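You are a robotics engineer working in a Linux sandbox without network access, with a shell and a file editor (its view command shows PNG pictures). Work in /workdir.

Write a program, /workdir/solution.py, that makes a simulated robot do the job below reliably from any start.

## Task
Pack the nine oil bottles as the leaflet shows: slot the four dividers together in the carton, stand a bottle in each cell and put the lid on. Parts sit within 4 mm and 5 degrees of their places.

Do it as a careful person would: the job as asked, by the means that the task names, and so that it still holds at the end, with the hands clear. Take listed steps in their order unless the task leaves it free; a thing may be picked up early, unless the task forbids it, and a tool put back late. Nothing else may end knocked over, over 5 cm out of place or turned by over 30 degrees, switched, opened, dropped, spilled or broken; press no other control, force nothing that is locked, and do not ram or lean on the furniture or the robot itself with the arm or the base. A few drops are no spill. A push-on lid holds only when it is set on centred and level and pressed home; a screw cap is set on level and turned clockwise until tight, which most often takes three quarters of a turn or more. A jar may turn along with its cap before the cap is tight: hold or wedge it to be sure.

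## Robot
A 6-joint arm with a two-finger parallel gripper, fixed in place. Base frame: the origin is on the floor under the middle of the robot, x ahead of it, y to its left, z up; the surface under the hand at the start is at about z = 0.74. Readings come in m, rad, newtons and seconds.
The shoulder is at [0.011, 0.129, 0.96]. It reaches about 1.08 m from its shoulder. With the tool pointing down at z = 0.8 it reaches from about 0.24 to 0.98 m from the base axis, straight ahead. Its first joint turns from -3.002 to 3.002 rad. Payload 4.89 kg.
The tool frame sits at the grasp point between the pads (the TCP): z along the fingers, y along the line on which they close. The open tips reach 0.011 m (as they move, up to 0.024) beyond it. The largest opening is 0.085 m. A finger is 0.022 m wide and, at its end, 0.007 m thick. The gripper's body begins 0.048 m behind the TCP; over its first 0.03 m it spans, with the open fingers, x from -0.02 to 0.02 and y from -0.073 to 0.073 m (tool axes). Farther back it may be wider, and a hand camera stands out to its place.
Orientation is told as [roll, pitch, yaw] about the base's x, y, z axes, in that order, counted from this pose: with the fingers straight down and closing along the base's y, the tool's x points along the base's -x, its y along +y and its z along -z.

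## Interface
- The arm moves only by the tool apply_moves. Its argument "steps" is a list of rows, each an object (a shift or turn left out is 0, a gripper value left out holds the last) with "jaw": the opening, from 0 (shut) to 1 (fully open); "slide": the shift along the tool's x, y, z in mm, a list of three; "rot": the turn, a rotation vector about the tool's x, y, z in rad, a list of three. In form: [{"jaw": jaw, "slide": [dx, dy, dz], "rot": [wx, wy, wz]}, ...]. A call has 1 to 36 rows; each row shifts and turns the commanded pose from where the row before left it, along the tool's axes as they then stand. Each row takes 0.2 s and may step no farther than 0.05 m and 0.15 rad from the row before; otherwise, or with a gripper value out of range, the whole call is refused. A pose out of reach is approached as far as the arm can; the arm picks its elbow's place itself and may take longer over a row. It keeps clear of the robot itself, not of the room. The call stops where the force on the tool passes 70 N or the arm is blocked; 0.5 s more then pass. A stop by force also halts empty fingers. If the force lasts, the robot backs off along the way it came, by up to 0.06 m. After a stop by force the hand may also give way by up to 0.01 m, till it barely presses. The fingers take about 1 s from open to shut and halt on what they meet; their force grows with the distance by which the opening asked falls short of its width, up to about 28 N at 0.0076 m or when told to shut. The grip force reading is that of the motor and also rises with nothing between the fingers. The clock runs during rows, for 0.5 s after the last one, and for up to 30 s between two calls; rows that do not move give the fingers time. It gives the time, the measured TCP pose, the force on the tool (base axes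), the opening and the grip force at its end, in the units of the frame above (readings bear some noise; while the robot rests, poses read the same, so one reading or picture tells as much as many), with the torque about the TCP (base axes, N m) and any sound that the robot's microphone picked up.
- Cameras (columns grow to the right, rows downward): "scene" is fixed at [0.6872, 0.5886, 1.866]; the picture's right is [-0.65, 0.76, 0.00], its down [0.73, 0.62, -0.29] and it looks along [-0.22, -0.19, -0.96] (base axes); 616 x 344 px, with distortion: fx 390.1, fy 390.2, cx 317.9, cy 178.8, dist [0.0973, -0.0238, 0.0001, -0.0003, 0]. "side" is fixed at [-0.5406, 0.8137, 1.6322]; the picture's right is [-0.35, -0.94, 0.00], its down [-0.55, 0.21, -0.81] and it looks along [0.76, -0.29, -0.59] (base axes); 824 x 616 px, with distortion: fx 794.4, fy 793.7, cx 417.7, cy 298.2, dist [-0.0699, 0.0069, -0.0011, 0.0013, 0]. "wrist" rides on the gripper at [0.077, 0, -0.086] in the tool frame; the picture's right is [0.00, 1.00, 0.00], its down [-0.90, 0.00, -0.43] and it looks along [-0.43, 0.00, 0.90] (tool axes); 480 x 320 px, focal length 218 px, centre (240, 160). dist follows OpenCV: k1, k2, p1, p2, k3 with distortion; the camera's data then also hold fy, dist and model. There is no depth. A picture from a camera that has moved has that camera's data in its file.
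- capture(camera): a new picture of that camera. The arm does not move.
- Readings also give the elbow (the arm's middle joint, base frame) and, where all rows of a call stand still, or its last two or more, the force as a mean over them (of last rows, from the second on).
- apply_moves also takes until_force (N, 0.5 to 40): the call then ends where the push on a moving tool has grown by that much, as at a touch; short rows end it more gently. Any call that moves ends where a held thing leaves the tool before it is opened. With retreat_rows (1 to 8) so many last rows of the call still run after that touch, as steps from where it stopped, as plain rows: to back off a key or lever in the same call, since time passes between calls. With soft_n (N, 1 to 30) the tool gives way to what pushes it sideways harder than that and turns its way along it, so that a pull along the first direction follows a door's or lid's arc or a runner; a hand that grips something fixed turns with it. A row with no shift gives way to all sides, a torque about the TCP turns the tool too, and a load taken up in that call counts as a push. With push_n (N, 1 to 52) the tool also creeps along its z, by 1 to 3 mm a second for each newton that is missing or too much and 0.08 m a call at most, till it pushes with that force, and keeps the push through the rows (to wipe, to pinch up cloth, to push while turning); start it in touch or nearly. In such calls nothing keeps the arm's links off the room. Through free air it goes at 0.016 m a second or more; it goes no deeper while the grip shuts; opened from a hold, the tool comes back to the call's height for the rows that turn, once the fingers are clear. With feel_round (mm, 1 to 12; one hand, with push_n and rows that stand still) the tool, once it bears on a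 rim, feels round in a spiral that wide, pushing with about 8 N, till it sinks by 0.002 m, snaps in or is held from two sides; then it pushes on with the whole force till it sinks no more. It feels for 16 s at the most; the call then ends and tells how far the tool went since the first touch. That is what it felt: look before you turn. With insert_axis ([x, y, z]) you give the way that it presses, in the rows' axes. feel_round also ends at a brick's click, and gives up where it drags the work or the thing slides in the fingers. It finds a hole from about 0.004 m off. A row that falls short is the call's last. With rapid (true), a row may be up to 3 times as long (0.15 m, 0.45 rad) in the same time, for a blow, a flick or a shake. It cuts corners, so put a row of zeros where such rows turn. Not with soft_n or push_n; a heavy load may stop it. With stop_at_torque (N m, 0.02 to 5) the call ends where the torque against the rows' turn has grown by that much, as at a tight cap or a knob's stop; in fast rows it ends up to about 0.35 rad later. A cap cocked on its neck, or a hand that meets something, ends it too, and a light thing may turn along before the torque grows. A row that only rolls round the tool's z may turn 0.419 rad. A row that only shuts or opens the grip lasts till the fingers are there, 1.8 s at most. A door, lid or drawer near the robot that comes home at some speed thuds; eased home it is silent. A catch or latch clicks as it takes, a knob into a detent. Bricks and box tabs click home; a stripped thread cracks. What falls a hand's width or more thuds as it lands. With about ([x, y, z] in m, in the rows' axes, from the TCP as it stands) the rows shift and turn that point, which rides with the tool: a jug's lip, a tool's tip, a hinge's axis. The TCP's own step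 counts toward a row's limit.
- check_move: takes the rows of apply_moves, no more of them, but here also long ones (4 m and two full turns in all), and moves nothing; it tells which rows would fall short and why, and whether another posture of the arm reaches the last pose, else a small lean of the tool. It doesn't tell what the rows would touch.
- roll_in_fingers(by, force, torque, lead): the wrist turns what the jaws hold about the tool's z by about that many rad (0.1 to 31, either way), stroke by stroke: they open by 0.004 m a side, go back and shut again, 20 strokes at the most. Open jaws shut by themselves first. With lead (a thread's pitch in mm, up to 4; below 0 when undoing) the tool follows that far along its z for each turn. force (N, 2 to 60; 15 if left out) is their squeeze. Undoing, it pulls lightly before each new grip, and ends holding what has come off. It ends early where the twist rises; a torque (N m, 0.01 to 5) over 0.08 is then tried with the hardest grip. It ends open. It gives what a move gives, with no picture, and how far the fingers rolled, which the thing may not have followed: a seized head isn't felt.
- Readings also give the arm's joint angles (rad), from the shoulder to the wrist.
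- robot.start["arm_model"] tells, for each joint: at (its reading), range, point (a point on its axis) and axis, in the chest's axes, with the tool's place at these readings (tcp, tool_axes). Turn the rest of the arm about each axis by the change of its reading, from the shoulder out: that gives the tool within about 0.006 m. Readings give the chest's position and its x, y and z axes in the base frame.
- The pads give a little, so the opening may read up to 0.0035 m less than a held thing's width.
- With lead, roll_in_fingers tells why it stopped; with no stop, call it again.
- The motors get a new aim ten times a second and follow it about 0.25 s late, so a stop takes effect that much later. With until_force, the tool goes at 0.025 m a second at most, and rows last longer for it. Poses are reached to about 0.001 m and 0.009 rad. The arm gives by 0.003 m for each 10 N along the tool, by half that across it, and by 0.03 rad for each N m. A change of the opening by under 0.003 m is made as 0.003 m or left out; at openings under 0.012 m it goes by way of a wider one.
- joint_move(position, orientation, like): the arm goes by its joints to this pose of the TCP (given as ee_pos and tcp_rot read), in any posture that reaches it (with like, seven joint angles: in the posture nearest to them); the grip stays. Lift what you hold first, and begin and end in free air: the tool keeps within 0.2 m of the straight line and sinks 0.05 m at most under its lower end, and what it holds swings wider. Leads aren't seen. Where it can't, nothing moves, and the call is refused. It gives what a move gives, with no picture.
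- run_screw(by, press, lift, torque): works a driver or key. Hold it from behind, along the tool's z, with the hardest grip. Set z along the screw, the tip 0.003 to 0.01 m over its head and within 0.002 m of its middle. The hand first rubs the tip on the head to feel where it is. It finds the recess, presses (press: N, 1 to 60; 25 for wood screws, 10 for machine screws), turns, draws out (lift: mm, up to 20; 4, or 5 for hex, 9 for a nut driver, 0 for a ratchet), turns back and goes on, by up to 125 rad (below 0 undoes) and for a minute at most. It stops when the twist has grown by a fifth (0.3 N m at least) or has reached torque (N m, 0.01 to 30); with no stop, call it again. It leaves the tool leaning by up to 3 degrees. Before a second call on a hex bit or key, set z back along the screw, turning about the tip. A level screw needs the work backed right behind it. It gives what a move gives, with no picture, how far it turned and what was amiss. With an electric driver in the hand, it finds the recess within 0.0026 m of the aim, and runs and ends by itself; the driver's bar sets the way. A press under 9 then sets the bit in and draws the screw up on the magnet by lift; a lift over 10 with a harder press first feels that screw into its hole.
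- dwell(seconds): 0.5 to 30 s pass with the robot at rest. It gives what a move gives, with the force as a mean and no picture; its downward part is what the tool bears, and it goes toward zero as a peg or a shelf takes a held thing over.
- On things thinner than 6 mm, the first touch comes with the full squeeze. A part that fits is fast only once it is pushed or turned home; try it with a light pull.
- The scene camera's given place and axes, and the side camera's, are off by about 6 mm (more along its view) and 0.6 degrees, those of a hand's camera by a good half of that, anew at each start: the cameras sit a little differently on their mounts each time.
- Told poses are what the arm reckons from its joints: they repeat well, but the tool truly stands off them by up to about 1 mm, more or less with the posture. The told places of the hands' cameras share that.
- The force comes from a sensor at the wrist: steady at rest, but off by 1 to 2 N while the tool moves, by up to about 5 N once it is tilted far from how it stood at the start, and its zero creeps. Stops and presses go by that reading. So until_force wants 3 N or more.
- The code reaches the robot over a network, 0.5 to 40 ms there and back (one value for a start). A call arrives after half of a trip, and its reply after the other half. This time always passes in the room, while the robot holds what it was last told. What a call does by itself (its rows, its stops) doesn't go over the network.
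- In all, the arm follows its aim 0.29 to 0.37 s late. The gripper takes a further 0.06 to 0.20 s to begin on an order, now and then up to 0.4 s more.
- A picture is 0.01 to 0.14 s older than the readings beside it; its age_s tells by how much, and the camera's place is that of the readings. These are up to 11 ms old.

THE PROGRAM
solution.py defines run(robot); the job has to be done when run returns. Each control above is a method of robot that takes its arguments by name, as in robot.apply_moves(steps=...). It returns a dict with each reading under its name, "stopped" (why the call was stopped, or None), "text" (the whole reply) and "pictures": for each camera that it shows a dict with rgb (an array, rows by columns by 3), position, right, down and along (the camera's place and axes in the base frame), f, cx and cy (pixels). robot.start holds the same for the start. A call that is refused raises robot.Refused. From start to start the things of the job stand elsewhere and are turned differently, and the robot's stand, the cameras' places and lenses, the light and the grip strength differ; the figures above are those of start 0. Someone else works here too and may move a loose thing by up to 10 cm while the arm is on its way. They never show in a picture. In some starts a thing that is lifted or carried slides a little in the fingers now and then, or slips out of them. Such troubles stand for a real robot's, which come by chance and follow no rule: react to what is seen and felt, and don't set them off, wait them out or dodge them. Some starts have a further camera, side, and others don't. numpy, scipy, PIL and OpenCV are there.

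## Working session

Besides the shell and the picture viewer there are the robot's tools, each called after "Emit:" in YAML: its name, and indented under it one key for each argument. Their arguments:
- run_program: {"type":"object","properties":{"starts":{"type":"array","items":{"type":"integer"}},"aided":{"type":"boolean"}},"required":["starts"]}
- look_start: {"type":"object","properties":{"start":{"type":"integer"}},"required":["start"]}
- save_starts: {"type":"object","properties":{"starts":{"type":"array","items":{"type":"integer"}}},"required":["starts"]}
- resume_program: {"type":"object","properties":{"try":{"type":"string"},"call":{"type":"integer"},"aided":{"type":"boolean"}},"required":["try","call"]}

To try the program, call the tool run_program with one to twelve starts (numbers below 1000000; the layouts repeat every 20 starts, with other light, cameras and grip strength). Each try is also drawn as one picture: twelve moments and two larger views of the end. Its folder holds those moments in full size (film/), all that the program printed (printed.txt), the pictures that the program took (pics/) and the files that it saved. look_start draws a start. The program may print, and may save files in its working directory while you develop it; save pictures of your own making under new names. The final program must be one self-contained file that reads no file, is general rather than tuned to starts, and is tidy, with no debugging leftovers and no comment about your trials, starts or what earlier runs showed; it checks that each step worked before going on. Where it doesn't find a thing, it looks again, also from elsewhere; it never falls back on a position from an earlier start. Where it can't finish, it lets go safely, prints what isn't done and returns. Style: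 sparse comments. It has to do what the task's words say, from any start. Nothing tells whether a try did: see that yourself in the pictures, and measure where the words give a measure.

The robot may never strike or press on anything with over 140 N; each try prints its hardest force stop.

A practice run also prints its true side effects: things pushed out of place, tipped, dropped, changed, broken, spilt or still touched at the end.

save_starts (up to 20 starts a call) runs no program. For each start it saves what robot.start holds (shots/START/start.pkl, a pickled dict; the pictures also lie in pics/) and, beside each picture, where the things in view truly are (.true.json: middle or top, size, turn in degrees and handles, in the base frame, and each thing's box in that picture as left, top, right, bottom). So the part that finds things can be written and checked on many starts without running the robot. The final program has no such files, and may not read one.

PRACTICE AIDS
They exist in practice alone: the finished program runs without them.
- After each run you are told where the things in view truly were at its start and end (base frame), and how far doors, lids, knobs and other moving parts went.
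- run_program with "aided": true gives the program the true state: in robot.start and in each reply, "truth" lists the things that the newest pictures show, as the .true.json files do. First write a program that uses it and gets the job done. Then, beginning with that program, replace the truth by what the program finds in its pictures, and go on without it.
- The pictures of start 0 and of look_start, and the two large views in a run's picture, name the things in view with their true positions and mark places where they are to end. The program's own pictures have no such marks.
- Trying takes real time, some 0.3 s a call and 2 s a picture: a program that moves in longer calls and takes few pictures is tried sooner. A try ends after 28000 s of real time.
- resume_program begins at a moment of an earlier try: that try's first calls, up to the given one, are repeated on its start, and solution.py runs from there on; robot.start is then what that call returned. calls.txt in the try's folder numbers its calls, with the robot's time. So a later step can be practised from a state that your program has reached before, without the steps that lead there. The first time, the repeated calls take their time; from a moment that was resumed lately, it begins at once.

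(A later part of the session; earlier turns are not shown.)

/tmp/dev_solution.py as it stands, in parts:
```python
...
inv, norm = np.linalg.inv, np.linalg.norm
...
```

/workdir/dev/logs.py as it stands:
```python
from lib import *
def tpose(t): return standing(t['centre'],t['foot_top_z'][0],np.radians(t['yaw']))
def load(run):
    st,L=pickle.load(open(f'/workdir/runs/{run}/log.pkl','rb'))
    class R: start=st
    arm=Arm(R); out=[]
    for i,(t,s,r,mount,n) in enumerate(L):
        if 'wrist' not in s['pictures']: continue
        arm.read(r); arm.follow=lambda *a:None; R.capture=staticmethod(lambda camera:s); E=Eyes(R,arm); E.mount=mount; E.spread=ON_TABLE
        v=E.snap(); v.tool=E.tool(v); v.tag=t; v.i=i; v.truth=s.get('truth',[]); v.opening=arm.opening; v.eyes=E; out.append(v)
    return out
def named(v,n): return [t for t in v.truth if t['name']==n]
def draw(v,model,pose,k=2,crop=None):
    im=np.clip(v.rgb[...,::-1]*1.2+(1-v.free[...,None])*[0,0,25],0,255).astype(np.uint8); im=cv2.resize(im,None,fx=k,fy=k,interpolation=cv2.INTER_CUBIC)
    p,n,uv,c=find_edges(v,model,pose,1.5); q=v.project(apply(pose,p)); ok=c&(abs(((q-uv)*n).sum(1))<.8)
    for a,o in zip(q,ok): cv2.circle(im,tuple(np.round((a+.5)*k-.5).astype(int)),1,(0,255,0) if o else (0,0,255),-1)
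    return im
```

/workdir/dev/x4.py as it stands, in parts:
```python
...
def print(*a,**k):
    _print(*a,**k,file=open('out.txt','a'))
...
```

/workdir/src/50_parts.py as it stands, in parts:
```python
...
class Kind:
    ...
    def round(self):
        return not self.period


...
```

Emit:
run_program:
  starts: [200,201,202,203,204,205,206,207,208,209,210,211]
  aided: false

```text
start 200: the program ran to its end; ended at 735 s after 447 calls; force stops 0; side effects: none; picture: runs/029_start200/film.png
truly, at the start (base frame, m): bottle carton middle [0.568, 0.452, 0.776], turned -47.0 degrees; long divider middle [0.637, 0.113, 0.778], turned -47.0 degrees; cross divider middle [0.687, 0.159, 0.778], turned -47.0 degrees; long divider middle [0.662, 0.136, 0.778], turned -47.0 degrees; cross divider middle [0.712, 0.182, 0.778], turned -47.0 degrees; oil bottle middle [0.356, 0.802, 0.794], turned -64.0 degrees; oil bottle middle [0.44, 0.517, 0.794], turned 123.0 degrees; oil bottle middle [0.449, 0.615, 0.794], turned -64.0 degrees; oil bottle middle [0.513, 0.277, 0.794], turned -100.0 degrees; oil bottle middle [0.177, 0.616, 0.794], turned -22.0 degrees; oil bottle middle [0.326, 0.483, 0.794], turned -82.0 degrees; oil bottle middle [0.468, 0.37, 0.794], turned -135.0 degrees; oil bottle middle [0.296, 0.614, 0.794], turned -86.0 degrees; oil bottle middle [0.576, 0.666, 0.794], turned -141.0 degrees; carton lid middle [0.822, 0.319, 0.789], turned -65.0 degrees
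truly, at the end (base frame, m): bottle carton middle [0.567, 0.454, 0.776], turned -47.0 degrees; long divider middle [0.547, 0.436, 0.776], turned 133.0 degrees; cross divider middle [0.549, 0.474, 0.776], turned -137.0 degrees; long divider middle [0.587, 0.473, 0.776], turned 133.0 degrees; cross divider middle [0.586, 0.435, 0.776], turned -137.0 degrees; oil bottle middle [0.645, 0.451, 0.798], turned -96.0 degrees; oil bottle middle [0.53, 0.494, 0.798], turned 116.0 degrees; oil bottle middle [0.608, 0.491, 0.798], turned -37.0 degrees; oil bottle middle [0.527, 0.417, 0.798], turned -46.0 degrees; oil bottle middle [0.567, 0.453, 0.798], turned -17.0 degrees; oil bottle middle [0.565, 0.377, 0.798], turned -107.0 degrees; oil bottle middle [0.49, 0.456, 0.798], turned -130.0 degrees; oil bottle middle [0.605, 0.414, 0.798], turned -117.0 degrees; oil bottle middle [0.57, 0.531, 0.798], turned -146.0 degrees; carton lid middle [0.568, 0.453, 0.835], turned 133.0 degrees; divider stand middle [0.676, 0.149, 0.752], turned -47.0 degrees
Done: the dividers and the nine bottles are in the carton, and the lid is on.

start 201: the program ran to its end; ended at 857 s after 471 calls; force stops 0; side effects: none; picture: runs/029_start201/film.png
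truly, at the start (base frame, m): bottle carton middle [0.723, 0.395, 0.776], turned -133.0 degrees; long divider middle [0.672, 0.088, 0.778], turned -48.0 degrees; cross divider middle [0.722, 0.133, 0.778], turned -48.0 degrees; long divider middle [0.697, 0.111, 0.778], turned -48.0 degrees; cross divider middle [0.747, 0.156, 0.778], turned -48.0 degrees; oil bottle middle [0.441, 0.419, 0.794], turned -148.0 degrees; oil bottle middle [0.418, 0.554, 0.794], turned 79.0 degrees; oil bottle middle [0.608, 0.6, 0.794], turned 133.0 degrees; oil bottle middle [0.255, 0.677, 0.794], turned -169.0 degrees; oil bottle middle [0.556, 0.309, 0.794], turned 134.0 degrees; oil bottle middle [0.511, 0.641, 0.794], turned -30.0 degrees; oil bottle middle [0.531, 0.537, 0.794], turned -41.0 degrees; oil bottle middle [0.23, 0.541, 0.794], turned 39.0 degrees; oil bottle middle [0.374, 0.722, 0.794], turned -131.0 degrees; carton lid middle [0.935, 0.253, 0.789], turned -66.0 degrees
truly, at the end (base frame, m): bottle carton middle [0.724, 0.398, 0.776], turned -133.0 degrees; long divider middle [0.705, 0.418, 0.776], turned 47.0 degrees; cross divider middle [0.744, 0.418, 0.776], turned 137.0 degrees; long divider middle [0.745, 0.38, 0.776], turned 47.0 degrees; cross divider middle [0.706, 0.378, 0.776], turned 137.0 degrees; oil bottle middle [0.687, 0.36, 0.798], turned 165.0 degrees; oil bottle middle [0.684, 0.436, 0.798], turned 13.0 degrees; oil bottle middle [0.801, 0.401, 0.798], turned 114.0 degrees; oil bottle middle [0.724, 0.399, 0.798], turned 119.0 degrees; oil bottle middle [0.727, 0.322, 0.798], turned 128.0 degrees; oil bottle middle [0.722, 0.476, 0.798], turned -92.0 degrees; oil bottle middle [0.765, 0.361, 0.798], turned -63.0 degrees; oil bottle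 middle [0.648, 0.395, 0.798], turned -43.0 degrees; oil bottle middle [0.761, 0.439, 0.798], turned 151.0 degrees; carton lid middle [0.724, 0.399, 0.835], turned -133.0 degrees; divider stand middle [0.711, 0.124, 0.752], turned -47.0 degrees
Done: the dividers and the nine bottles are in the carton, and the lid is on.

start 202: the program ran to its end; ended at 871 s after 456 calls; force stops 0; side effects: none; picture: runs/029_start202/film.png
truly, at the start (base frame, m): bottle carton middle [0.745, 0.424, 0.776], turned -44.0 degrees; long divider middle [0.813, 0.089, 0.778], turned -37.0 degrees; cross divider middle [0.854, 0.144, 0.778], turned -37.0 degrees; long divider middle [0.833, 0.116, 0.778], turned -37.0 degrees; cross divider middle [0.874, 0.171, 0.778], turned -37.0 degrees; oil bottle middle [0.783, 0.605, 0.794], turned -15.0 degrees; oil bottle middle [0.658, 0.612, 0.794], turned -80.0 degrees; oil bottle middle [0.651, 0.305, 0.794], turned -113.0 degrees; oil bottle middle [0.491, 0.491, 0.794], turned -12.0 degrees; oil bottle middle [0.621, 0.851, 0.794], turned -38.0 degrees; oil bottle middle [0.504, 0.646, 0.794], turned 41.0 degrees; oil bottle middle [0.449, 0.569, 0.794], turned 89.0 degrees; oil bottle middle [0.577, 0.451, 0.794], turned 21.0 degrees; oil bottle middle [0.562, 0.351, 0.794], turned -157.0 degrees; carton lid middle [0.99, 0.311, 0.789], turned -32.0 degrees; divider stand middle [0.844, 0.13, 0.752], turned -37.0 degrees
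truly, at the end (base frame, m): bottle carton middle [0.745, 0.425, 0.776], turned -44.0 degrees; long divider middle [0.727, 0.405, 0.776], turned 136.0 degrees; cross divider middle [0.726, 0.444, 0.776], turned 46.0 degrees; long divider middle [0.765, 0.444, 0.776], turned 136.0 degrees; cross divider middle [0.766, 0.406, 0.776], turned -134.0 degrees; oil bottle middle [0.824, 0.426, 0.798], turned -26.0 degrees; oil bottle middle [0.785, 0.466, 0.798], turned -136.0 degrees; oil bottle middle [0.747, 0.347, 0.798], turned -114.0 degrees; oil bottle middle [0.708, 0.387, 0.798], turned -73.0 degrees; oil bottle middle [0.785, 0.386, 0.798], turned -64.0 degrees; oil bottle middle [0.744, 0.503, 0.798], turned -23.0 degrees; oil bottle middle [0.746, 0.426, 0.798], turned 22.0 degrees; oil bottle middle [0.705, 0.464, 0.798], turned -27.0 degrees; oil bottle middle [0.668, 0.423, 0.798], turned 160.0 degrees; carton lid middle [0.746, 0.426, 0.835], turned -44.0 degrees; divider stand middle [0.844, 0.131, 0.752], turned -37.0 degrees
Done: the dividers and the nine bottles are in the carton, and the lid is on.

start 203: the program ran to its end; ended at 819 s after 468 calls; force stops 0; side effects: none; picture: runs/029_start203/film.png
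truly, at the start (base frame, m): bottle carton middle [0.776, 0.552, 0.776], turned 136.0 degrees; long divider middle [0.657, 0.244, 0.778], turned -42.0 degrees; cross divider middle [0.702, 0.295, 0.778], turned -42.0 degrees; long divider middle [0.679, 0.27, 0.778], turned -42.0 degrees; cross divider middle [0.725, 0.32, 0.778], turned -42.0 degrees; oil bottle middle [0.543, 0.661, 0.794], turned 18.0 degrees; oil bottle middle [0.271, 0.719, 0.794], turned -14.0 degrees; oil bottle middle [0.531, 0.467, 0.794], turned 37.0 degrees; oil bottle middle [0.667, 0.47, 0.794], turned 130.0 degrees; oil bottle middle [0.589, 0.541, 0.794], turned -81.0 degrees; oil bottle middle [0.331, 0.588, 0.794], turned 123.0 degrees; oil bottle middle [0.648, 0.706, 0.794], turned -141.0 degrees; oil bottle middle [0.536, 0.921, 0.794], turned 31.0 degrees; oil bottle middle [0.425, 0.788, 0.794], turned -6.0 degrees; carton lid middle [0.917, 0.31, 0.789], turned 137.0 degrees
truly, at the end (base frame, m): bottle carton middle [0.768, 0.542, 0.776], turned 137.0 degrees; long divider middle [0.749, 0.522, 0.776], turned -43.0 degrees; cross divider middle [0.748, 0.561, 0.776], turned 48.0 degrees; long divider middle [0.786, 0.563, 0.776], turned 137.0 degrees; cross divider middle [0.788, 0.524, 0.776], turned -132.0 degrees; oil bottle middle [0.766, 0.62, 0.798], turned 48.0 degrees; oil bottle middle [0.729, 0.579, 0.798], turned -3.0 degrees; oil bottle middle [0.731, 0.503, 0.798], turned -14.0 degrees; oil bottle middle [0.809, 0.504, 0.798], turned 125.0 degrees; oil bottle middle [0.768, 0.543, 0.798], turned -132.0 degrees; oil bottle middle [0.69, 0.54, 0.798], turned 141.0 degrees; oil bottle middle [0.845, 0.545, 0.798], turned -156.0 degrees; oil bottle middle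 [0.771, 0.464, 0.798], turned 1.0 degrees; oil bottle middle [0.805, 0.583, 0.798], turned -77.0 degrees; carton lid middle [0.768, 0.543, 0.835], turned 138.0 degrees; leaflet middle [0.891, 0.749, 0.873], turned -49.0 degrees
Done: the dividers and the nine bottles are in the carton, and the lid is on.

start 204: the program ran to its end; ended at 933 s after 486 calls; force stops 0; side effects: none; picture: runs/029_start204/film.png
truly, at the start (base frame, m): bottle carton middle [0.765, 0.328, 0.776], turned -44.0 degrees; long divider middle [0.871, 0.02, 0.778], turned -16.0 degrees; cross divider middle [0.89, 0.085, 0.778], turned -16.0 degrees; long divider middle [0.88, 0.053, 0.778], turned -16.0 degrees; cross divider middle [0.899, 0.118, 0.778], turned -16.0 degrees; oil bottle middle [0.484, 0.432, 0.794], turned -3.0 degrees; oil bottle middle [0.653, 0.622, 0.794], turned -146.0 degrees; oil bottle middle [0.523, 0.52, 0.794], turned -119.0 degrees; oil bottle middle [0.861, 0.458, 0.794], turned 153.0 degrees; oil bottle middle [0.704, 0.46, 0.794], turned -139.0 degrees; oil bottle middle [0.571, 0.278, 0.794], turned -26.0 degrees; oil bottle middle [0.613, 0.547, 0.794], turned -92.0 degrees; oil bottle middle [0.769, 0.512, 0.794], turned 135.0 degrees; oil bottle middle [0.459, 0.593, 0.794], turned 140.0 degrees; carton lid middle [1.077, 0.249, 0.789], turned 73.0 degrees
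truly, at the end (base frame, m): bottle carton middle [0.764, 0.328, 0.776], turned -44.0 degrees; long divider middle [0.745, 0.308, 0.776], turned 136.0 degrees; cross divider middle [0.745, 0.347, 0.776], turned -134.0 degrees; long divider middle [0.783, 0.348, 0.776], turned 136.0 degrees; cross divider middle [0.784, 0.31, 0.776], turned -133.0 degrees; oil bottle middle [0.726, 0.287, 0.798], turned -54.0 degrees; oil bottle middle [0.762, 0.406, 0.798], turned 155.0 degrees; oil bottle middle [0.766, 0.248, 0.798], turned -148.0 degrees; oil bottle middle [0.841, 0.329, 0.798], turned 146.0 degrees; oil bottle middle [0.804, 0.289, 0.798], turned -153.0 degrees; oil bottle middle [0.686, 0.327, 0.798], turned -56.0 degrees; oil bottle middle [0.764, 0.326, 0.798], turned -141.0 degrees; oil bottle middle [0.802, 0.365, 0.798], turned 97.0 degrees; oil bottle middle [0.725, 0.364, 0.798], turned 84.0 degrees; carton lid middle [0.763, 0.326, 0.835], turned -44.0 degrees; divider stand middle [0.885, 0.068, 0.752], turned -15.0 degrees
Done: the dividers and the nine bottles are in the carton, and the lid is on.

start 205: the program ran to its end; ended at 766 s after 448 calls; force stops 0; side effects: none; picture: runs/029_start205/film.png
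truly, at the start (base frame, m): bottle carton middle [0.592, 0.341, 0.776], turned -108.0 degrees; long divider middle [0.75, 0.061, 0.778], turned -18.0 degrees; cross divider middle [0.771, 0.126, 0.778], turned -18.0 degrees; long divider middle [0.761, 0.093, 0.778], turned -18.0 degrees; cross divider middle [0.782, 0.158, 0.778], turned -18.0 degrees; oil bottle middle [0.431, 0.487, 0.794], turned 172.0 degrees; oil bottle middle [0.346, 0.605, 0.794], turned 30.0 degrees; oil bottle middle [0.378, 0.396, 0.794], turned -176.0 degrees; oil bottle middle [0.48, 0.572, 0.794], turned -13.0 degrees; oil bottle middle [0.618, 0.592, 0.794], turned 45.0 degrees; oil bottle middle [0.538, 0.652, 0.794], turned 166.0 degrees; oil bottle middle [0.73, 0.459, 0.794], turned -116.0 degrees; oil bottle middle [0.563, 0.794, 0.794], turned 75.0 degrees; oil bottle middle [0.237, 0.608, 0.794], turned 99.0 degrees; carton lid middle [0.966, 0.274, 0.789], turned -118.0 degrees; divider stand middle [0.766, 0.11, 0.752], turned -18.0 degrees
truly, at the end (base frame, m): bottle carton middle [0.592, 0.342, 0.776], turned -108.0 degrees; long divider middle [0.566, 0.351, 0.776], turned 72.0 degrees; cross divider middle [0.601, 0.368, 0.776], turned -18.0 degrees; long divider middle [0.618, 0.334, 0.776], turned 72.0 degrees; cross divider middle [0.584, 0.317, 0.776], turned 162.0 degrees; oil bottle middle [0.574, 0.29, 0.798], turned 138.0 degrees; oil bottle middle [0.628, 0.274, 0.798], turned -9.0 degrees; oil bottle middle [0.523, 0.307, 0.798], turned 149.0 degrees; oil bottle middle [0.592, 0.341, 0.798], turned -50.0 degrees; oil bottle middle [0.609, 0.395, 0.798], turned 6.0 degrees; oil bottle middle [0.555, 0.41, 0.798], turned 120.0 degrees; oil bottle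 middle [0.645, 0.326, 0.798], turned -121.0 degrees; oil bottle middle [0.66, 0.379, 0.798], turned 49.0 degrees; oil bottle middle [0.54, 0.358, 0.798], turned 48.0 degrees; carton lid middle [0.592, 0.342, 0.835], turned 72.0 degrees; divider stand middle [0.766, 0.111, 0.752], turned -18.0 degrees
Done: the dividers and the nine bottles are in the carton, and the lid is on.

start 206: the program ran to its end; ended at 807 s after 450 calls; force stops 0; side effects: none; picture: runs/029_start206/film.png
truly, at the start (base frame, m): bottle carton middle [0.725, 0.295, 0.776], turned -145.0 degrees; long divider middle [0.745, 0.008, 0.778], turned -48.0 degrees; cross divider middle [0.796, 0.054, 0.778], turned -48.0 degrees; long divider middle [0.771, 0.031, 0.778], turned -48.0 degrees; cross divider middle [0.821, 0.076, 0.778], turned -48.0 degrees; oil bottle middle [0.445, 0.631, 0.794], turned 50.0 degrees; oil bottle middle [0.484, 0.303, 0.794], turned -148.0 degrees; oil bottle middle [0.437, 0.401, 0.794], turned 105.0 degrees; oil bottle middle [0.344, 0.438, 0.794], turned -159.0 degrees; oil bottle middle [0.479, 0.477, 0.794], turned -144.0 degrees; oil bottle middle [0.401, 0.517, 0.794], turned -117.0 degrees; oil bottle middle [0.591, 0.518, 0.794], turned 44.0 degrees; oil bottle middle [0.622, 0.577, 0.794], turned 135.0 degrees; oil bottle middle [0.523, 0.559, 0.794], turned 99.0 degrees; carton lid middle [1.048, 0.264, 0.789], turned -51.0 degrees; divider stand middle [0.783, 0.042, 0.752], turned -48.0 degrees
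truly, at the end (base frame, m): bottle carton middle [0.728, 0.299, 0.776], turned -145.0 degrees; long divider middle [0.713, 0.321, 0.776], turned -145.0 degrees; cross divider middle [0.751, 0.314, 0.776], turned 125.0 degrees; long divider middle [0.744, 0.276, 0.776], turned 35.0 degrees; cross divider middle [0.706, 0.283, 0.776], turned 125.0 degrees; oil bottle middle [0.742, 0.376, 0.798], turned 63.0 degrees; oil bottle middle [0.652, 0.312, 0.798], turned -113.0 degrees; oil bottle middle [0.714, 0.221, 0.798], turned 77.0 degrees; oil bottle middle [0.683, 0.267, 0.798], turned 125.0 degrees; oil bottle middle [0.729, 0.299, 0.798], turned 148.0 degrees; oil bottle middle [0.696, 0.344, 0.798], turned -102.0 degrees; oil bottle middle [0.773, 0.33, 0.798], turned -18.0 degrees; oil bottle middle [0.804, 0.286, 0.798], turned 111.0 degrees; oil bottle middle [0.759, 0.254, 0.798], turned 71.0 degrees; carton lid middle [0.728, 0.299, 0.835], turned 35.0 degrees; divider stand middle [0.783, 0.042, 0.752], turned -48.0 degrees
Done: the dividers and the nine bottles are in the carton, and the lid is on.

start 207: the program ran to its end; ended at 887 s after 460 calls; force stops 0; side effects: none; picture: runs/029_start207/film.png
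truly, at the start (base frame, m): bottle carton middle [0.652, 0.341, 0.776], turned 141.0 degrees; long divider middle [0.668, 0.082, 0.778], turned -45.0 degrees; cross divider middle [0.716, 0.13, 0.778], turned -45.0 degrees; long divider middle [0.692, 0.106, 0.778], turned -45.0 degrees; cross divider middle [0.74, 0.155, 0.778], turned -45.0 degrees; oil bottle middle [0.409, 0.398, 0.794], turned 149.0 degrees; oil bottle middle [0.332, 0.464, 0.794], turned -123.0 degrees; oil bottle middle [0.504, 0.271, 0.794], turned 105.0 degrees; oil bottle middle [0.627, 0.597, 0.794], turned 44.0 degrees; oil bottle middle [0.511, 0.511, 0.794], turned 9.0 degrees; oil bottle middle [0.752, 0.497, 0.794], turned 37.0 degrees; oil bottle middle [0.383, 0.529, 0.794], turned -169.0 degrees; oil bottle middle [0.352, 0.618, 0.794], turned -147.0 degrees; oil bottle middle [0.536, 0.641, 0.794], turned -95.0 degrees; carton lid middle [0.916, 0.211, 0.789], turned -55.0 degrees; divider stand middle [0.704, 0.118, 0.752], turned -45.0 degrees
truly, at the end (base frame, m): bottle carton middle [0.651, 0.34, 0.776], turned 141.0 degrees; long divider middle [0.634, 0.319, 0.776], turned 141.0 degrees; cross divider middle [0.63, 0.358, 0.776], turned -129.0 degrees; long divider middle [0.668, 0.362, 0.776], turned 141.0 degrees; cross divider middle [0.672, 0.324, 0.776], turned -129.0 degrees; oil bottle middle [0.615, 0.298, 0.798], turned 100.0 degrees; oil bottle middle [0.66, 0.263, 0.798], turned -159.0 degrees; oil bottle middle [0.574, 0.332, 0.798], turned 77.0 degrees; oil bottle middle [0.685, 0.383, 0.798], turned 0.0 degrees; oil bottle middle [0.651, 0.34, 0.798], turned -37.0 degrees; oil bottle middle [0.729, 0.348, 0.798], turned 29.0 degrees; oil bottle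 middle [0.608, 0.375, 0.798], turned 138.0 degrees; oil bottle middle [0.692, 0.306, 0.798], turned 174.0 degrees; oil bottle middle [0.643, 0.417, 0.798], turned -155.0 degrees; carton lid middle [0.651, 0.341, 0.835], turned -39.0 degrees; divider stand middle [0.704, 0.119, 0.752], turned -45.0 degrees
Done: the dividers and the nine bottles are in the carton, and the lid is on.

start 208: the program ran to its end; ended at 904 s after 459 calls; force stops 0; side effects: none; picture: runs/029_start208/film.png
truly, at the start (base frame, m): bottle carton middle [0.699, 0.34, 0.776], turned -42.0 degrees; long divider middle [0.706, 0.059, 0.778], turned -59.0 degrees; cross divider middle [0.765, 0.094, 0.778], turned -59.0 degrees; long divider middle [0.735, 0.076, 0.778], turned -59.0 degrees; cross divider middle [0.794, 0.111, 0.778], turned -59.0 degrees; oil bottle middle [0.773, 0.494, 0.794], turned 22.0 degrees; oil bottle middle [0.286, 0.564, 0.794], turned -53.0 degrees; oil bottle middle [0.553, 0.478, 0.794], turned 163.0 degrees; oil bottle middle [0.399, 0.413, 0.794], turned -23.0 degrees; oil bottle middle [0.615, 0.219, 0.794], turned -51.0 degrees; oil bottle middle [0.526, 0.266, 0.794], turned 134.0 degrees; oil bottle middle [0.532, 0.692, 0.794], turned -176.0 degrees; oil bottle middle [0.568, 0.613, 0.794], turned 5.0 degrees; oil bottle middle [0.346, 0.659, 0.794], turned 81.0 degrees; carton lid middle [1.029, 0.2, 0.789], turned 20.0 degrees; divider stand middle [0.75, 0.085, 0.752], turned -59.0 degrees
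truly, at the end (base frame, m): bottle carton middle [0.698, 0.341, 0.776], turned -42.0 degrees; long divider middle [0.68, 0.321, 0.776], turned 138.0 degrees; cross divider middle [0.678, 0.359, 0.776], turned 48.0 degrees; long divider middle [0.716, 0.361, 0.776], turned 138.0 degrees; cross divider middle [0.718, 0.323, 0.776], turned -132.0 degrees; oil bottle middle [0.774, 0.345, 0.798], turned 13.0 degrees; oil bottle middle [0.658, 0.379, 0.798], turned -132.0 degrees; oil bottle middle [0.698, 0.341, 0.798], turned 119.0 degrees; oil bottle middle [0.621, 0.338, 0.798], turned -72.0 degrees; oil bottle middle [0.701, 0.264, 0.798], turned -50.0 degrees; oil bottle middle [0.661, 0.302, 0.798], turned 103.0 degrees; oil bottle middle [0.733, 0.381, 0.798], turned 129.0 degrees; oil bottle middle [0.694, 0.418, 0.798], turned -55.0 degrees; oil bottle middle [0.738, 0.304, 0.798], turned 38.0 degrees; carton lid middle [0.698, 0.341, 0.835], turned -43.0 degrees; divider stand middle [0.749, 0.084, 0.752], turned -60.0 degrees
Done: the dividers and the nine bottles are in the carton, and the lid is on.

start 209: the program ran to its end; ended at 709 s after 443 calls; force stops 0; side effects: none; picture: runs/029_start209/film.png
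truly, at the start (base frame, m): bottle carton middle [0.657, 0.401, 0.776], turned -75.0 degrees; long divider middle [0.753, 0.099, 0.778], turned -24.0 degrees; cross divider middle [0.78, 0.162, 0.778], turned -24.0 degrees; long divider middle [0.766, 0.13, 0.778], turned -24.0 degrees; cross divider middle [0.793, 0.193, 0.778], turned -24.0 degrees; oil bottle middle [0.49, 0.338, 0.794], turned -145.0 degrees; oil bottle middle [0.5, 0.499, 0.794], turned -95.0 degrees; oil bottle middle [0.316, 0.572, 0.794], turned 135.0 degrees; oil bottle middle [0.744, 0.556, 0.794], turned -150.0 degrees; oil bottle middle [0.416, 0.424, 0.794], turned -155.0 degrees; oil bottle middle [0.509, 0.602, 0.794], turned 60.0 degrees; oil bottle middle [0.34, 0.477, 0.794], turned -173.0 degrees; oil bottle middle [0.366, 0.728, 0.794], turned -85.0 degrees; oil bottle middle [0.404, 0.559, 0.794], turned 43.0 degrees; carton lid middle [1.011, 0.344, 0.789], turned 169.0 degrees; divider stand middle [0.773, 0.146, 0.752], turned -24.0 degrees
truly, at the end (base frame, m): bottle carton middle [0.658, 0.404, 0.776], turned -75.0 degrees; long divider middle [0.631, 0.397, 0.776], turned 105.0 degrees; cross divider middle [0.651, 0.431, 0.776], turned -165.0 degrees; long divider middle [0.684, 0.412, 0.776], turned -75.0 degrees; cross divider middle [0.664, 0.378, 0.776], turned 15.0 degrees; oil bottle middle [0.62, 0.336, 0.798], turned -138.0 degrees; oil bottle middle [0.644, 0.457, 0.798], turned -106.0 degrees; oil bottle middle [0.671, 0.351, 0.798], turned 113.0 degrees; oil bottle middle [0.698, 0.472, 0.798], turned -153.0 degrees; oil bottle middle [0.591, 0.443, 0.798], turned -165.0 degrees; oil bottle middle [0.725, 0.367, 0.798], turned 63.0 degrees; oil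 bottle middle [0.605, 0.391, 0.798], turned 177.0 degrees; oil bottle middle [0.712, 0.418, 0.798], turned -106.0 degrees; oil bottle middle [0.658, 0.405, 0.798], turned 33.0 degrees; carton lid middle [0.659, 0.403, 0.835], turned 106.0 degrees; divider stand middle [0.774, 0.149, 0.752], turned -23.0 degrees
Done: the dividers and the nine bottles are in the carton, and the lid is on.

start 210: the program ran to its end; ended at 867 s after 454 calls; force stops 0; side effects: none; picture: runs/029_start210/film.png
truly, at the start (base frame, m): bottle carton middle [0.647, 0.407, 0.776], turned 69.0 degrees; long divider middle [0.669, 0.084, 0.778], turned -48.0 degrees; cross divider middle [0.72, 0.129, 0.778], turned -48.0 degrees; long divider middle [0.694, 0.106, 0.778], turned -48.0 degrees; cross divider middle [0.745, 0.151, 0.778], turned -48.0 degrees; oil bottle middle [0.439, 0.742, 0.794], turned 146.0 degrees; oil bottle middle [0.317, 0.781, 0.794], turned -49.0 degrees; oil bottle middle [0.369, 0.515, 0.794], turned 102.0 degrees; oil bottle middle [0.261, 0.553, 0.794], turned 63.0 degrees; oil bottle middle [0.467, 0.34, 0.794], turned -96.0 degrees; oil bottle middle [0.505, 0.623, 0.794], turned -82.0 degrees; oil bottle middle [0.581, 0.578, 0.794], turned -171.0 degrees; oil bottle middle [0.341, 0.662, 0.794], turned -20.0 degrees; oil bottle middle [0.414, 0.413, 0.794], turned 168.0 degrees; carton lid middle [0.94, 0.327, 0.789], turned 16.0 degrees
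truly, at the end (base frame, m): bottle carton middle [0.648, 0.412, 0.776], turned 69.0 degrees; long divider middle [0.623, 0.422, 0.776], turned 69.0 degrees; cross divider middle [0.659, 0.437, 0.776], turned 159.0 degrees; long divider middle [0.674, 0.403, 0.776], turned 69.0 degrees; cross divider middle [0.638, 0.387, 0.776], turned 159.0 degrees; oil bottle middle [0.719, 0.443, 0.798], turned 118.0 degrees; oil bottle middle [0.667, 0.464, 0.798], turned -112.0 degrees; oil bottle middle [0.679, 0.342, 0.798], turned 71.0 degrees; oil bottle middle [0.596, 0.432, 0.798], turned 7.0 degrees; oil bottle middle [0.577, 0.381, 0.798], turned -128.0 degrees; oil bottle middle [0.615, 0.483, 0.798], turned -124.0 degrees; oil bottle middle [0.698, 0.392, 0.798], turned 174.0 degrees; oil bottle middle [0.648, 0.411, 0.798], turned -83.0 degrees; oil bottle middle [0.628, 0.361, 0.798], turned 123.0 degrees; carton lid middle [0.647, 0.413, 0.835], turned 69.0 degrees; divider stand middle [0.708, 0.118, 0.752], turned -48.0 degrees
Done: the dividers and the nine bottles are in the carton, and the lid is on.

start 211: the program ran to its end; ended at 732 s after 443 calls; force stops 0; side effects: none; picture: runs/029_start211/film.png
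truly, at the start (base frame, m): bottle carton middle [0.619, 0.539, 0.776], turned -140.0 degrees; long divider middle [0.735, 0.096, 0.778], turned -47.0 degrees; cross divider middle [0.785, 0.143, 0.778], turned -47.0 degrees; long divider middle [0.76, 0.12, 0.778], turned -47.0 degrees; cross divider middle [0.81, 0.166, 0.778], turned -47.0 degrees; oil bottle middle [0.638, 0.273, 0.794], turned -161.0 degrees; oil bottle middle [0.417, 0.67, 0.794], turned 53.0 degrees; oil bottle middle [0.344, 0.756, 0.794], turned 121.0 degrees; oil bottle middle [0.796, 0.481, 0.794], turned -145.0 degrees; oil bottle middle [0.353, 0.605, 0.794], turned 62.0 degrees; oil bottle middle [0.478, 0.761, 0.794], turned 171.0 degrees; oil bottle middle [0.395, 0.502, 0.794], turned -31.0 degrees; oil bottle middle [0.51, 0.845, 0.794], turned 120.0 degrees; oil bottle middle [0.225, 0.64, 0.794], turned -170.0 degrees; carton lid middle [0.882, 0.322, 0.789], turned -20.0 degrees
truly, at the end (base frame, m): bottle carton middle [0.621, 0.543, 0.776], turned -140.0 degrees; long divider middle [0.605, 0.564, 0.776], turned 40.0 degrees; cross divider middle [0.643, 0.56, 0.776], turned 130.0 degrees; long divider middle [0.64, 0.522, 0.776], turned 40.0 degrees; cross divider middle [0.601, 0.525, 0.776], turned 130.0 degrees; oil bottle middle [0.581, 0.507, 0.798], turned -112.0 degrees; oil bottle middle [0.622, 0.542, 0.798], turned 63.0 degrees; oil bottle middle [0.587, 0.584, 0.798], turned 100.0 degrees; oil bottle middle [0.664, 0.578, 0.798], turned -106.0 degrees; oil bottle middle [0.658, 0.5, 0.798], turned 66.0 degrees; oil bottle middle [0.699, 0.535, 0.798], turned 178.0 degrees; oil bottle middle [0.615, 0.465, 0.798], turned -18.0 degrees; oil bottle middle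 [0.629, 0.62, 0.798], turned 105.0 degrees; oil bottle middle [0.544, 0.549, 0.798], turned 163.0 degrees; carton lid middle [0.621, 0.544, 0.835], turned -140.0 degrees; leaflet middle [0.88, 0.686, 0.873], turned -45.0 degrees
Done: the dividers and the nine bottles are in the carton, and the lid is on.
```

```bash
cd /workdir && ls runs/029_start204 && cat runs/029_start204/printed.txt && head -30 runs/029_start204/calls.txt && cat dev/acc.py && for d in runs/029_*; do echo $d $(wc -l < $d/calls.txt) $(grep -ciE "thud|left the|slip|fell|leaves" $d/calls.txt); done
```

```text
calls.txt
film
film.png
pics
printed.txt
solution.py
Done: the dividers and the nine bottles are in the carton, and the lid is on.
1 2.7 s apply_moves
2 9.8 s apply_moves
3 10.7 s apply_moves
4 10.7 s capture
5 18.8 s apply_moves
6 24.3 s apply_moves
7 25.2 s apply_moves
8 25.2 s capture
9 33.1 s apply_moves
10 39.0 s apply_moves
11 39.9 s apply_moves
12 39.9 s capture
13 44.2 s apply_moves
14 45.0 s apply_moves
15 45.1 s capture
16 49.8 s apply_moves
17 50.7 s apply_moves
18 50.7 s capture
19 54.2 s apply_moves
20 55.1 s apply_moves
21 55.1 s capture
22 59.2 s apply_moves
23 60.1 s apply_moves
24 60.1 s capture
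25 62.7 s apply_moves
26 63.6 s apply_moves
27 63.6 s capture
28 68.2 s apply_moves
29 69.1 s apply_moves
30 69.1 s capture
from logs import *
import re
for d in sorted(sum([glob.glob(f'/workdir/runs/{a}_*') for a in sys.argv[1:]],[])):
    st,L=pickle.load(open(d+'/log.pkl','rb'))
    T=[s['truth'] for t,s,*_ in L if 'take_stock' in t and s.get('truth')][-1]
    c=[t for t in T if t['name']=='bottle carton'][0]
    dv=[t for t in T if t['name'] in('long divider','cross divider')]
    yaw=np.radians(c['yaw']+np.mean([wrap(t['yaw']-c['yaw'],90) for t in dv]+[0,0,0,0]))
    C=inv(standing(c['centre'],0,yaw))
    b=[apply(C,t['centre'])[:2] for t in T if t['name']=='oil bottle']
    e=[norm(p-np.round(p/PITCH)*PITCH)*1000 for p in b]
    de=[min(norm(apply(C,t['centre'])[:2]-s.pose[:2,3]) for s in DIVIDER_STEPS)*1000 for t in dv]
    print(os.path.basename(d),len(b),'bottle max %.1f'%max(e),'div max %.1f'%max(de),'tilt',max(t['tilt'] for t in T))
runs/029_start200 447 0
runs/029_start201 471 0
runs/029_start202 456 0
runs/029_start203 468 0
runs/029_start204 486 0
runs/029_start205 448 0
runs/029_start206 450 0
runs/029_start207 460 0
runs/029_start208 459 0
runs/029_start209 443 0
runs/029_start210 454 0
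runs/029_start211 443 0
```

View /workdir/runs/029_start204/film.png

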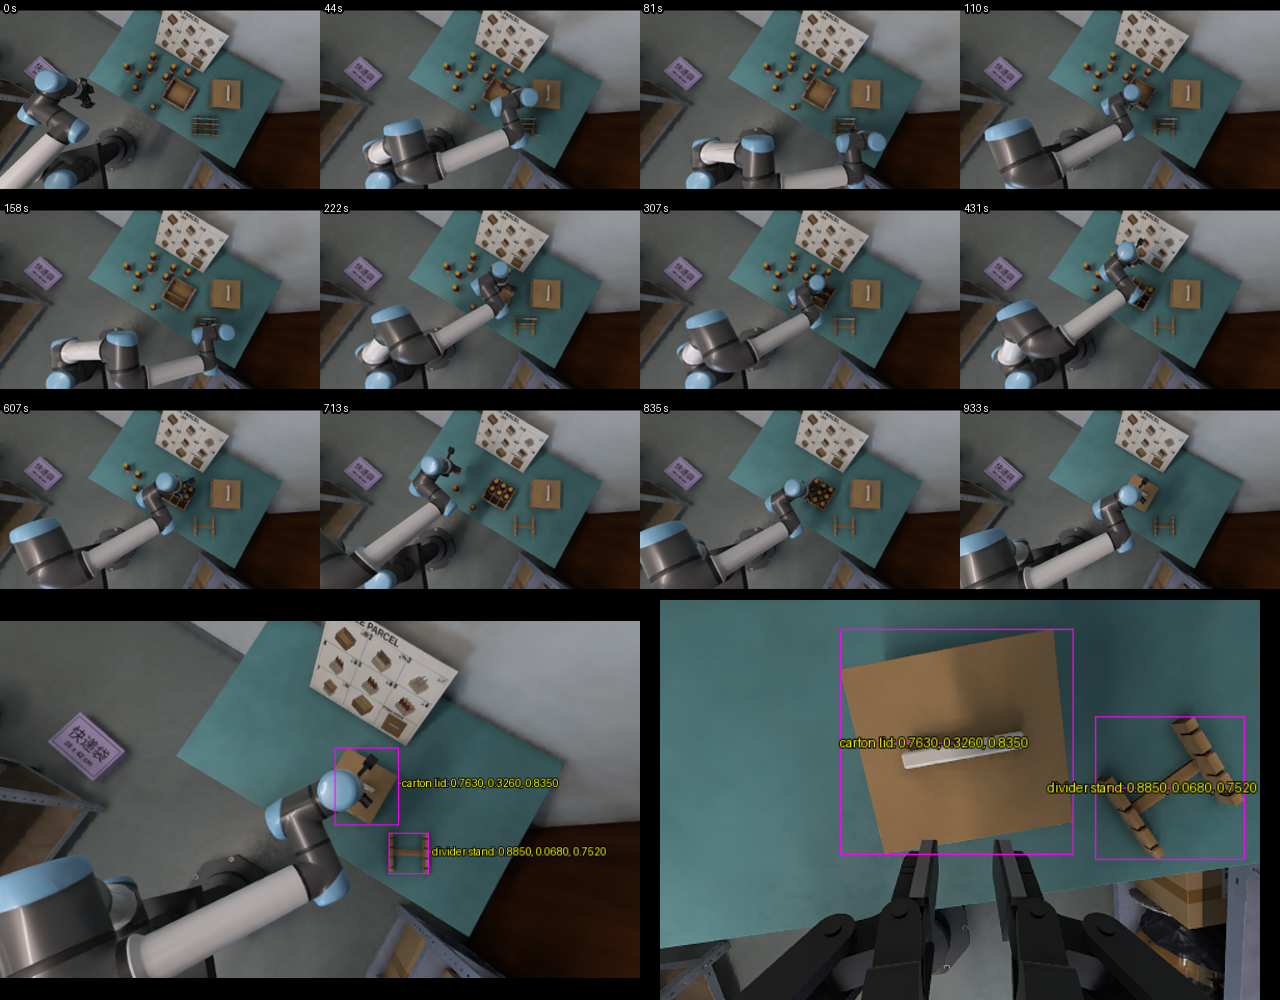

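```bash
mkdir -p /workdir/dev/ends && cd /workdir/dev && cat > ends/029.txt <<'E'
200 C .567 .454 -47 L .547 .436 133 .587 .473 133 X .549 .474 -137 .586 .435 -137 B .645 .451 .53 .494 .608 .491 .527 .417 .567 .453 .565 .377 .49 .456 .605 .414 .57 .531 D .568 .453 133
201 C .724 .398 -133 L .705 .418 47 .745 .38 47 X .744 .418 137 .706 .378 137 B .687 .36 .684 .436 .801 .401 .724 .399 .727 .322 .722 .476 .765 .361 .648 .395 .761 .439 D .724 .399 -133
202 C .745 .425 -44 L .727 .405 136 .765 .444 136 X .726 .444 46 .766 .406 -134 B .824 .426 .785 .466 .747 .347 .708 .387 .785 .386 .744 .503 .746 .426 .705 .464 .668 .423 D .746 .426 -44
203 C .768 .542 137 L .749 .522 -43 .786 .563 137 X .748 .561 48 .788 .524 -132 B .766 .62 .729 .579 .731 .503 .809 .504 .768 .543 .69 .54 .845 .545 .771 .464 .805 .583 D .768 .543 138
204 C .764 .328 -44 L .745 .308 136 .783 .348 136 X .745 .347 -134 .784 .31 -133 B .726 .287 .762 .406 .766 .248 .841 .329 .804 .289 .686 .327 .764 .326 .802 .365 .725 .364 D .763 .326 -44
205 C .592 .342 -108 L .566 .351 72 .618 .334 72 X .601 .368 -18 .584 .317 162 B .574 .29 .628 .274 .523 .307 .592 .341 .609 .395 .555 .41 .645 .326 .66 .379 .54 .358 D .592 .342 72
206 C .728 .299 -145 L .713 .321 -145 .744 .276 35 X .751 .314 125 .706 .283 125 B .742 .376 .652 .312 .714 .221 .683 .267 .729 .299 .696 .344 .773 .33 .804 .286 .759 .254 D .728 .299 35
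207 C .651 .34 141 L .634 .319 141 .668 .362 141 X .63 .358 -129 .672 .324 -129 B .615 .298 .66 .263 .574 .332 .685 .383 .651 .34 .729 .348 .608 .375 .692 .306 .643 .417 D .651 .341 -39
208 C .698 .341 -42 L .68 .321 138 .716 .361 138 X .678 .359 48 .718 .323 -132 B .774 .345 .658 .379 .698 .341 .621 .338 .701 .264 .661 .302 .733 .381 .694 .418 .738 .304 D .698 .341 -43
209 C .658 .404 -75 L .631 .397 105 .684 .412 -75 X .651 .431 -165 .664 .378 15 B .62 .336 .644 .457 .671 .351 .698 .472 .591 .443 .725 .367 .605 .391 .712 .418 .658 .405 D .659 .403 106
210 C .648 .412 69 L .623 .422 69 .674 .403 69 X .659 .437 159 .638 .387 159 B .719 .443 .667 .464 .679 .342 .596 .432 .577 .381 .615 .483 .698 .392 .648 .411 .628 .361 D .647 .413 69
211 C .621 .543 -140 L .605 .564 40 .64 .522 40 X .643 .56 130 .601 .525 130 B .581 .507 .622 .542 .587 .584 .664 .578 .658 .5 .699 .535 .615 .465 .629 .62 .544 .549 D .621 .544 -140
E
cat > ends/m.py <<'E'
import sys,re,numpy as np
w=lambda a,p:(a+p/2)%p-p/2
for l in open(sys.argv[1]):
    n,c,L,X,B,D=[np.array(x.split(),float) for x in re.split('[CLXBD]',l)]
    a=np.radians(c[2]);R=np.array([[np.cos(a),np.sin(a)],[-np.sin(a),np.cos(a)]])
    loc=lambda p:(p-c[:2])@R.T*1000
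    L=L.reshape(2,3);X=X.reshape(2,3);b=loc(B.reshape(9,2));cell=np.round(b/55)
    eL=np.linalg.norm(np.abs(loc(L[:,:2]))-[0,27.5],axis=1);eX=np.linalg.norm(np.abs(loc(X[:,:2]))-[27.5,0],axis=1)
    ang=max(np.abs(np.r_[w(L[:,2]-c[2],180),w(X[:,2]-c[2]-90,180),w(D[2]-c[2],180)]))
    print(int(n[0]),'cells',len({tuple(x) for x in cell}),'bottle %.1f'%np.linalg.norm(b-55*cell,axis=1).max(),'div %.1f'%max(*eL,*eX),'lid %.1f'%np.linalg.norm(loc(D[:2])),'deg',ang)
E
python ends/m.py ends/029.txt; ls /workdir/runs/029_start204/pics | head -8; ls /workdir/runs/029_start204/pics | wc -l; cat /workdir/runs/029_start204/pics/$(ls /workdir/runs/029_start204/pics | grep json | tail -1); ls /workdir/v /workdir/pics | head -80; df -h /workdir
```

```text
200 cells 9 bottle 1.0 div 1.1 lid 1.4 deg 0.0
201 cells 9 bottle 2.3 div 1.7 lid 1.0 deg 0.0
202 cells 9 bottle 2.3 div 1.2 lid 1.4 deg 0.0
203 cells 9 bottle 1.3 div 1.2 lid 1.0 deg 1.0
204 cells 9 bottle 2.6 div 1.1 lid 2.2 deg 1.0
205 cells 9 bottle 2.1 div 1.3 lid 0.0 deg 0.0
206 cells 9 bottle 1.5 div 0.9 lid 0.0 deg 0.0
207 cells 9 bottle 1.8 div 1.4 lid 1.0 deg 0.0
208 cells 9 bottle 2.0 div 0.6 lid 0.0 deg 1.0
209 cells 9 bottle 1.9 div 1.3 lid 1.4 deg 1.0
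210 cells 9 bottle 1.4 div 1.3 lid 1.4 deg 0.0
211 cells 9 bottle 2.2 div 1.7 lid 1.0 deg 0.0
000_scene.json
000_scene.png
000_side.json
000_side.png
000_wrist.json
000_wrist.png
005_wrist.json
005_wrist.png
182
{"position": [0.7616, 0.3257, 1.1191], "right": [0.5922, -0.8057, 0.0046], "down": [-0.7912, -0.5804, 0.1925], "along": [-0.1525, -0.1177, -0.9813], "f": 217.6, "cx": 240.0, "cy": 160.0, "age_s": 0.071}/workdir/pics:

/workdir/v:
a.png
all_scene.png
all_side.png
all_wrist.png
b.png
plan.png
Filesystem      Size  Used Avail Use% Mounted on
/dev/vda        252G  7.2G   74G   9% /
```

```bash
cd /workdir && python - <<'E'
import glob,cv2,numpy as np
best=[]
for f in glob.glob('runs/*/pics/*_wrist.png'):
    if not any(k in f for k in ('runs/001','runs/002','runs/003','runs/004','runs/029')): continue
    im=cv2.imread(f)
    h=cv2.cvtColor(im,cv2.COLOR_BGR2HSV)
    m=(h[...,1]<55)&(h[...,2]>150)
    best.append((m.mean(),f))
best.sort(reverse=True)
for b in best[:6]: print(b)
ims=[cv2.resize(cv2.imread(f),None,fx=1.6,fy=1.6,interpolation=cv2.INTER_CUBIC) for _,f in best[:4]]
cv2.imwrite('v/leaf.png',np.vstack([np.hstack(ims[:2]),np.hstack(ims[2:])]))
E
```

```text
(np.float64(0.20978515625), 'runs/029_start206/pics/489_wrist.png')
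(np.float64(0.20317708333333334), 'runs/029_start208/pics/240_wrist.png')
(np.float64(0.19348958333333333), 'runs/029_start209/pics/234_wrist.png')
(np.float64(0.173828125), 'runs/029_start209/pics/225_wrist.png')
(np.float64(0.16813802083333335), 'runs/029_start207/pics/234_wrist.png')
(np.float64(0.1655859375), 'runs/029_start208/pics/234_wrist.png')
```

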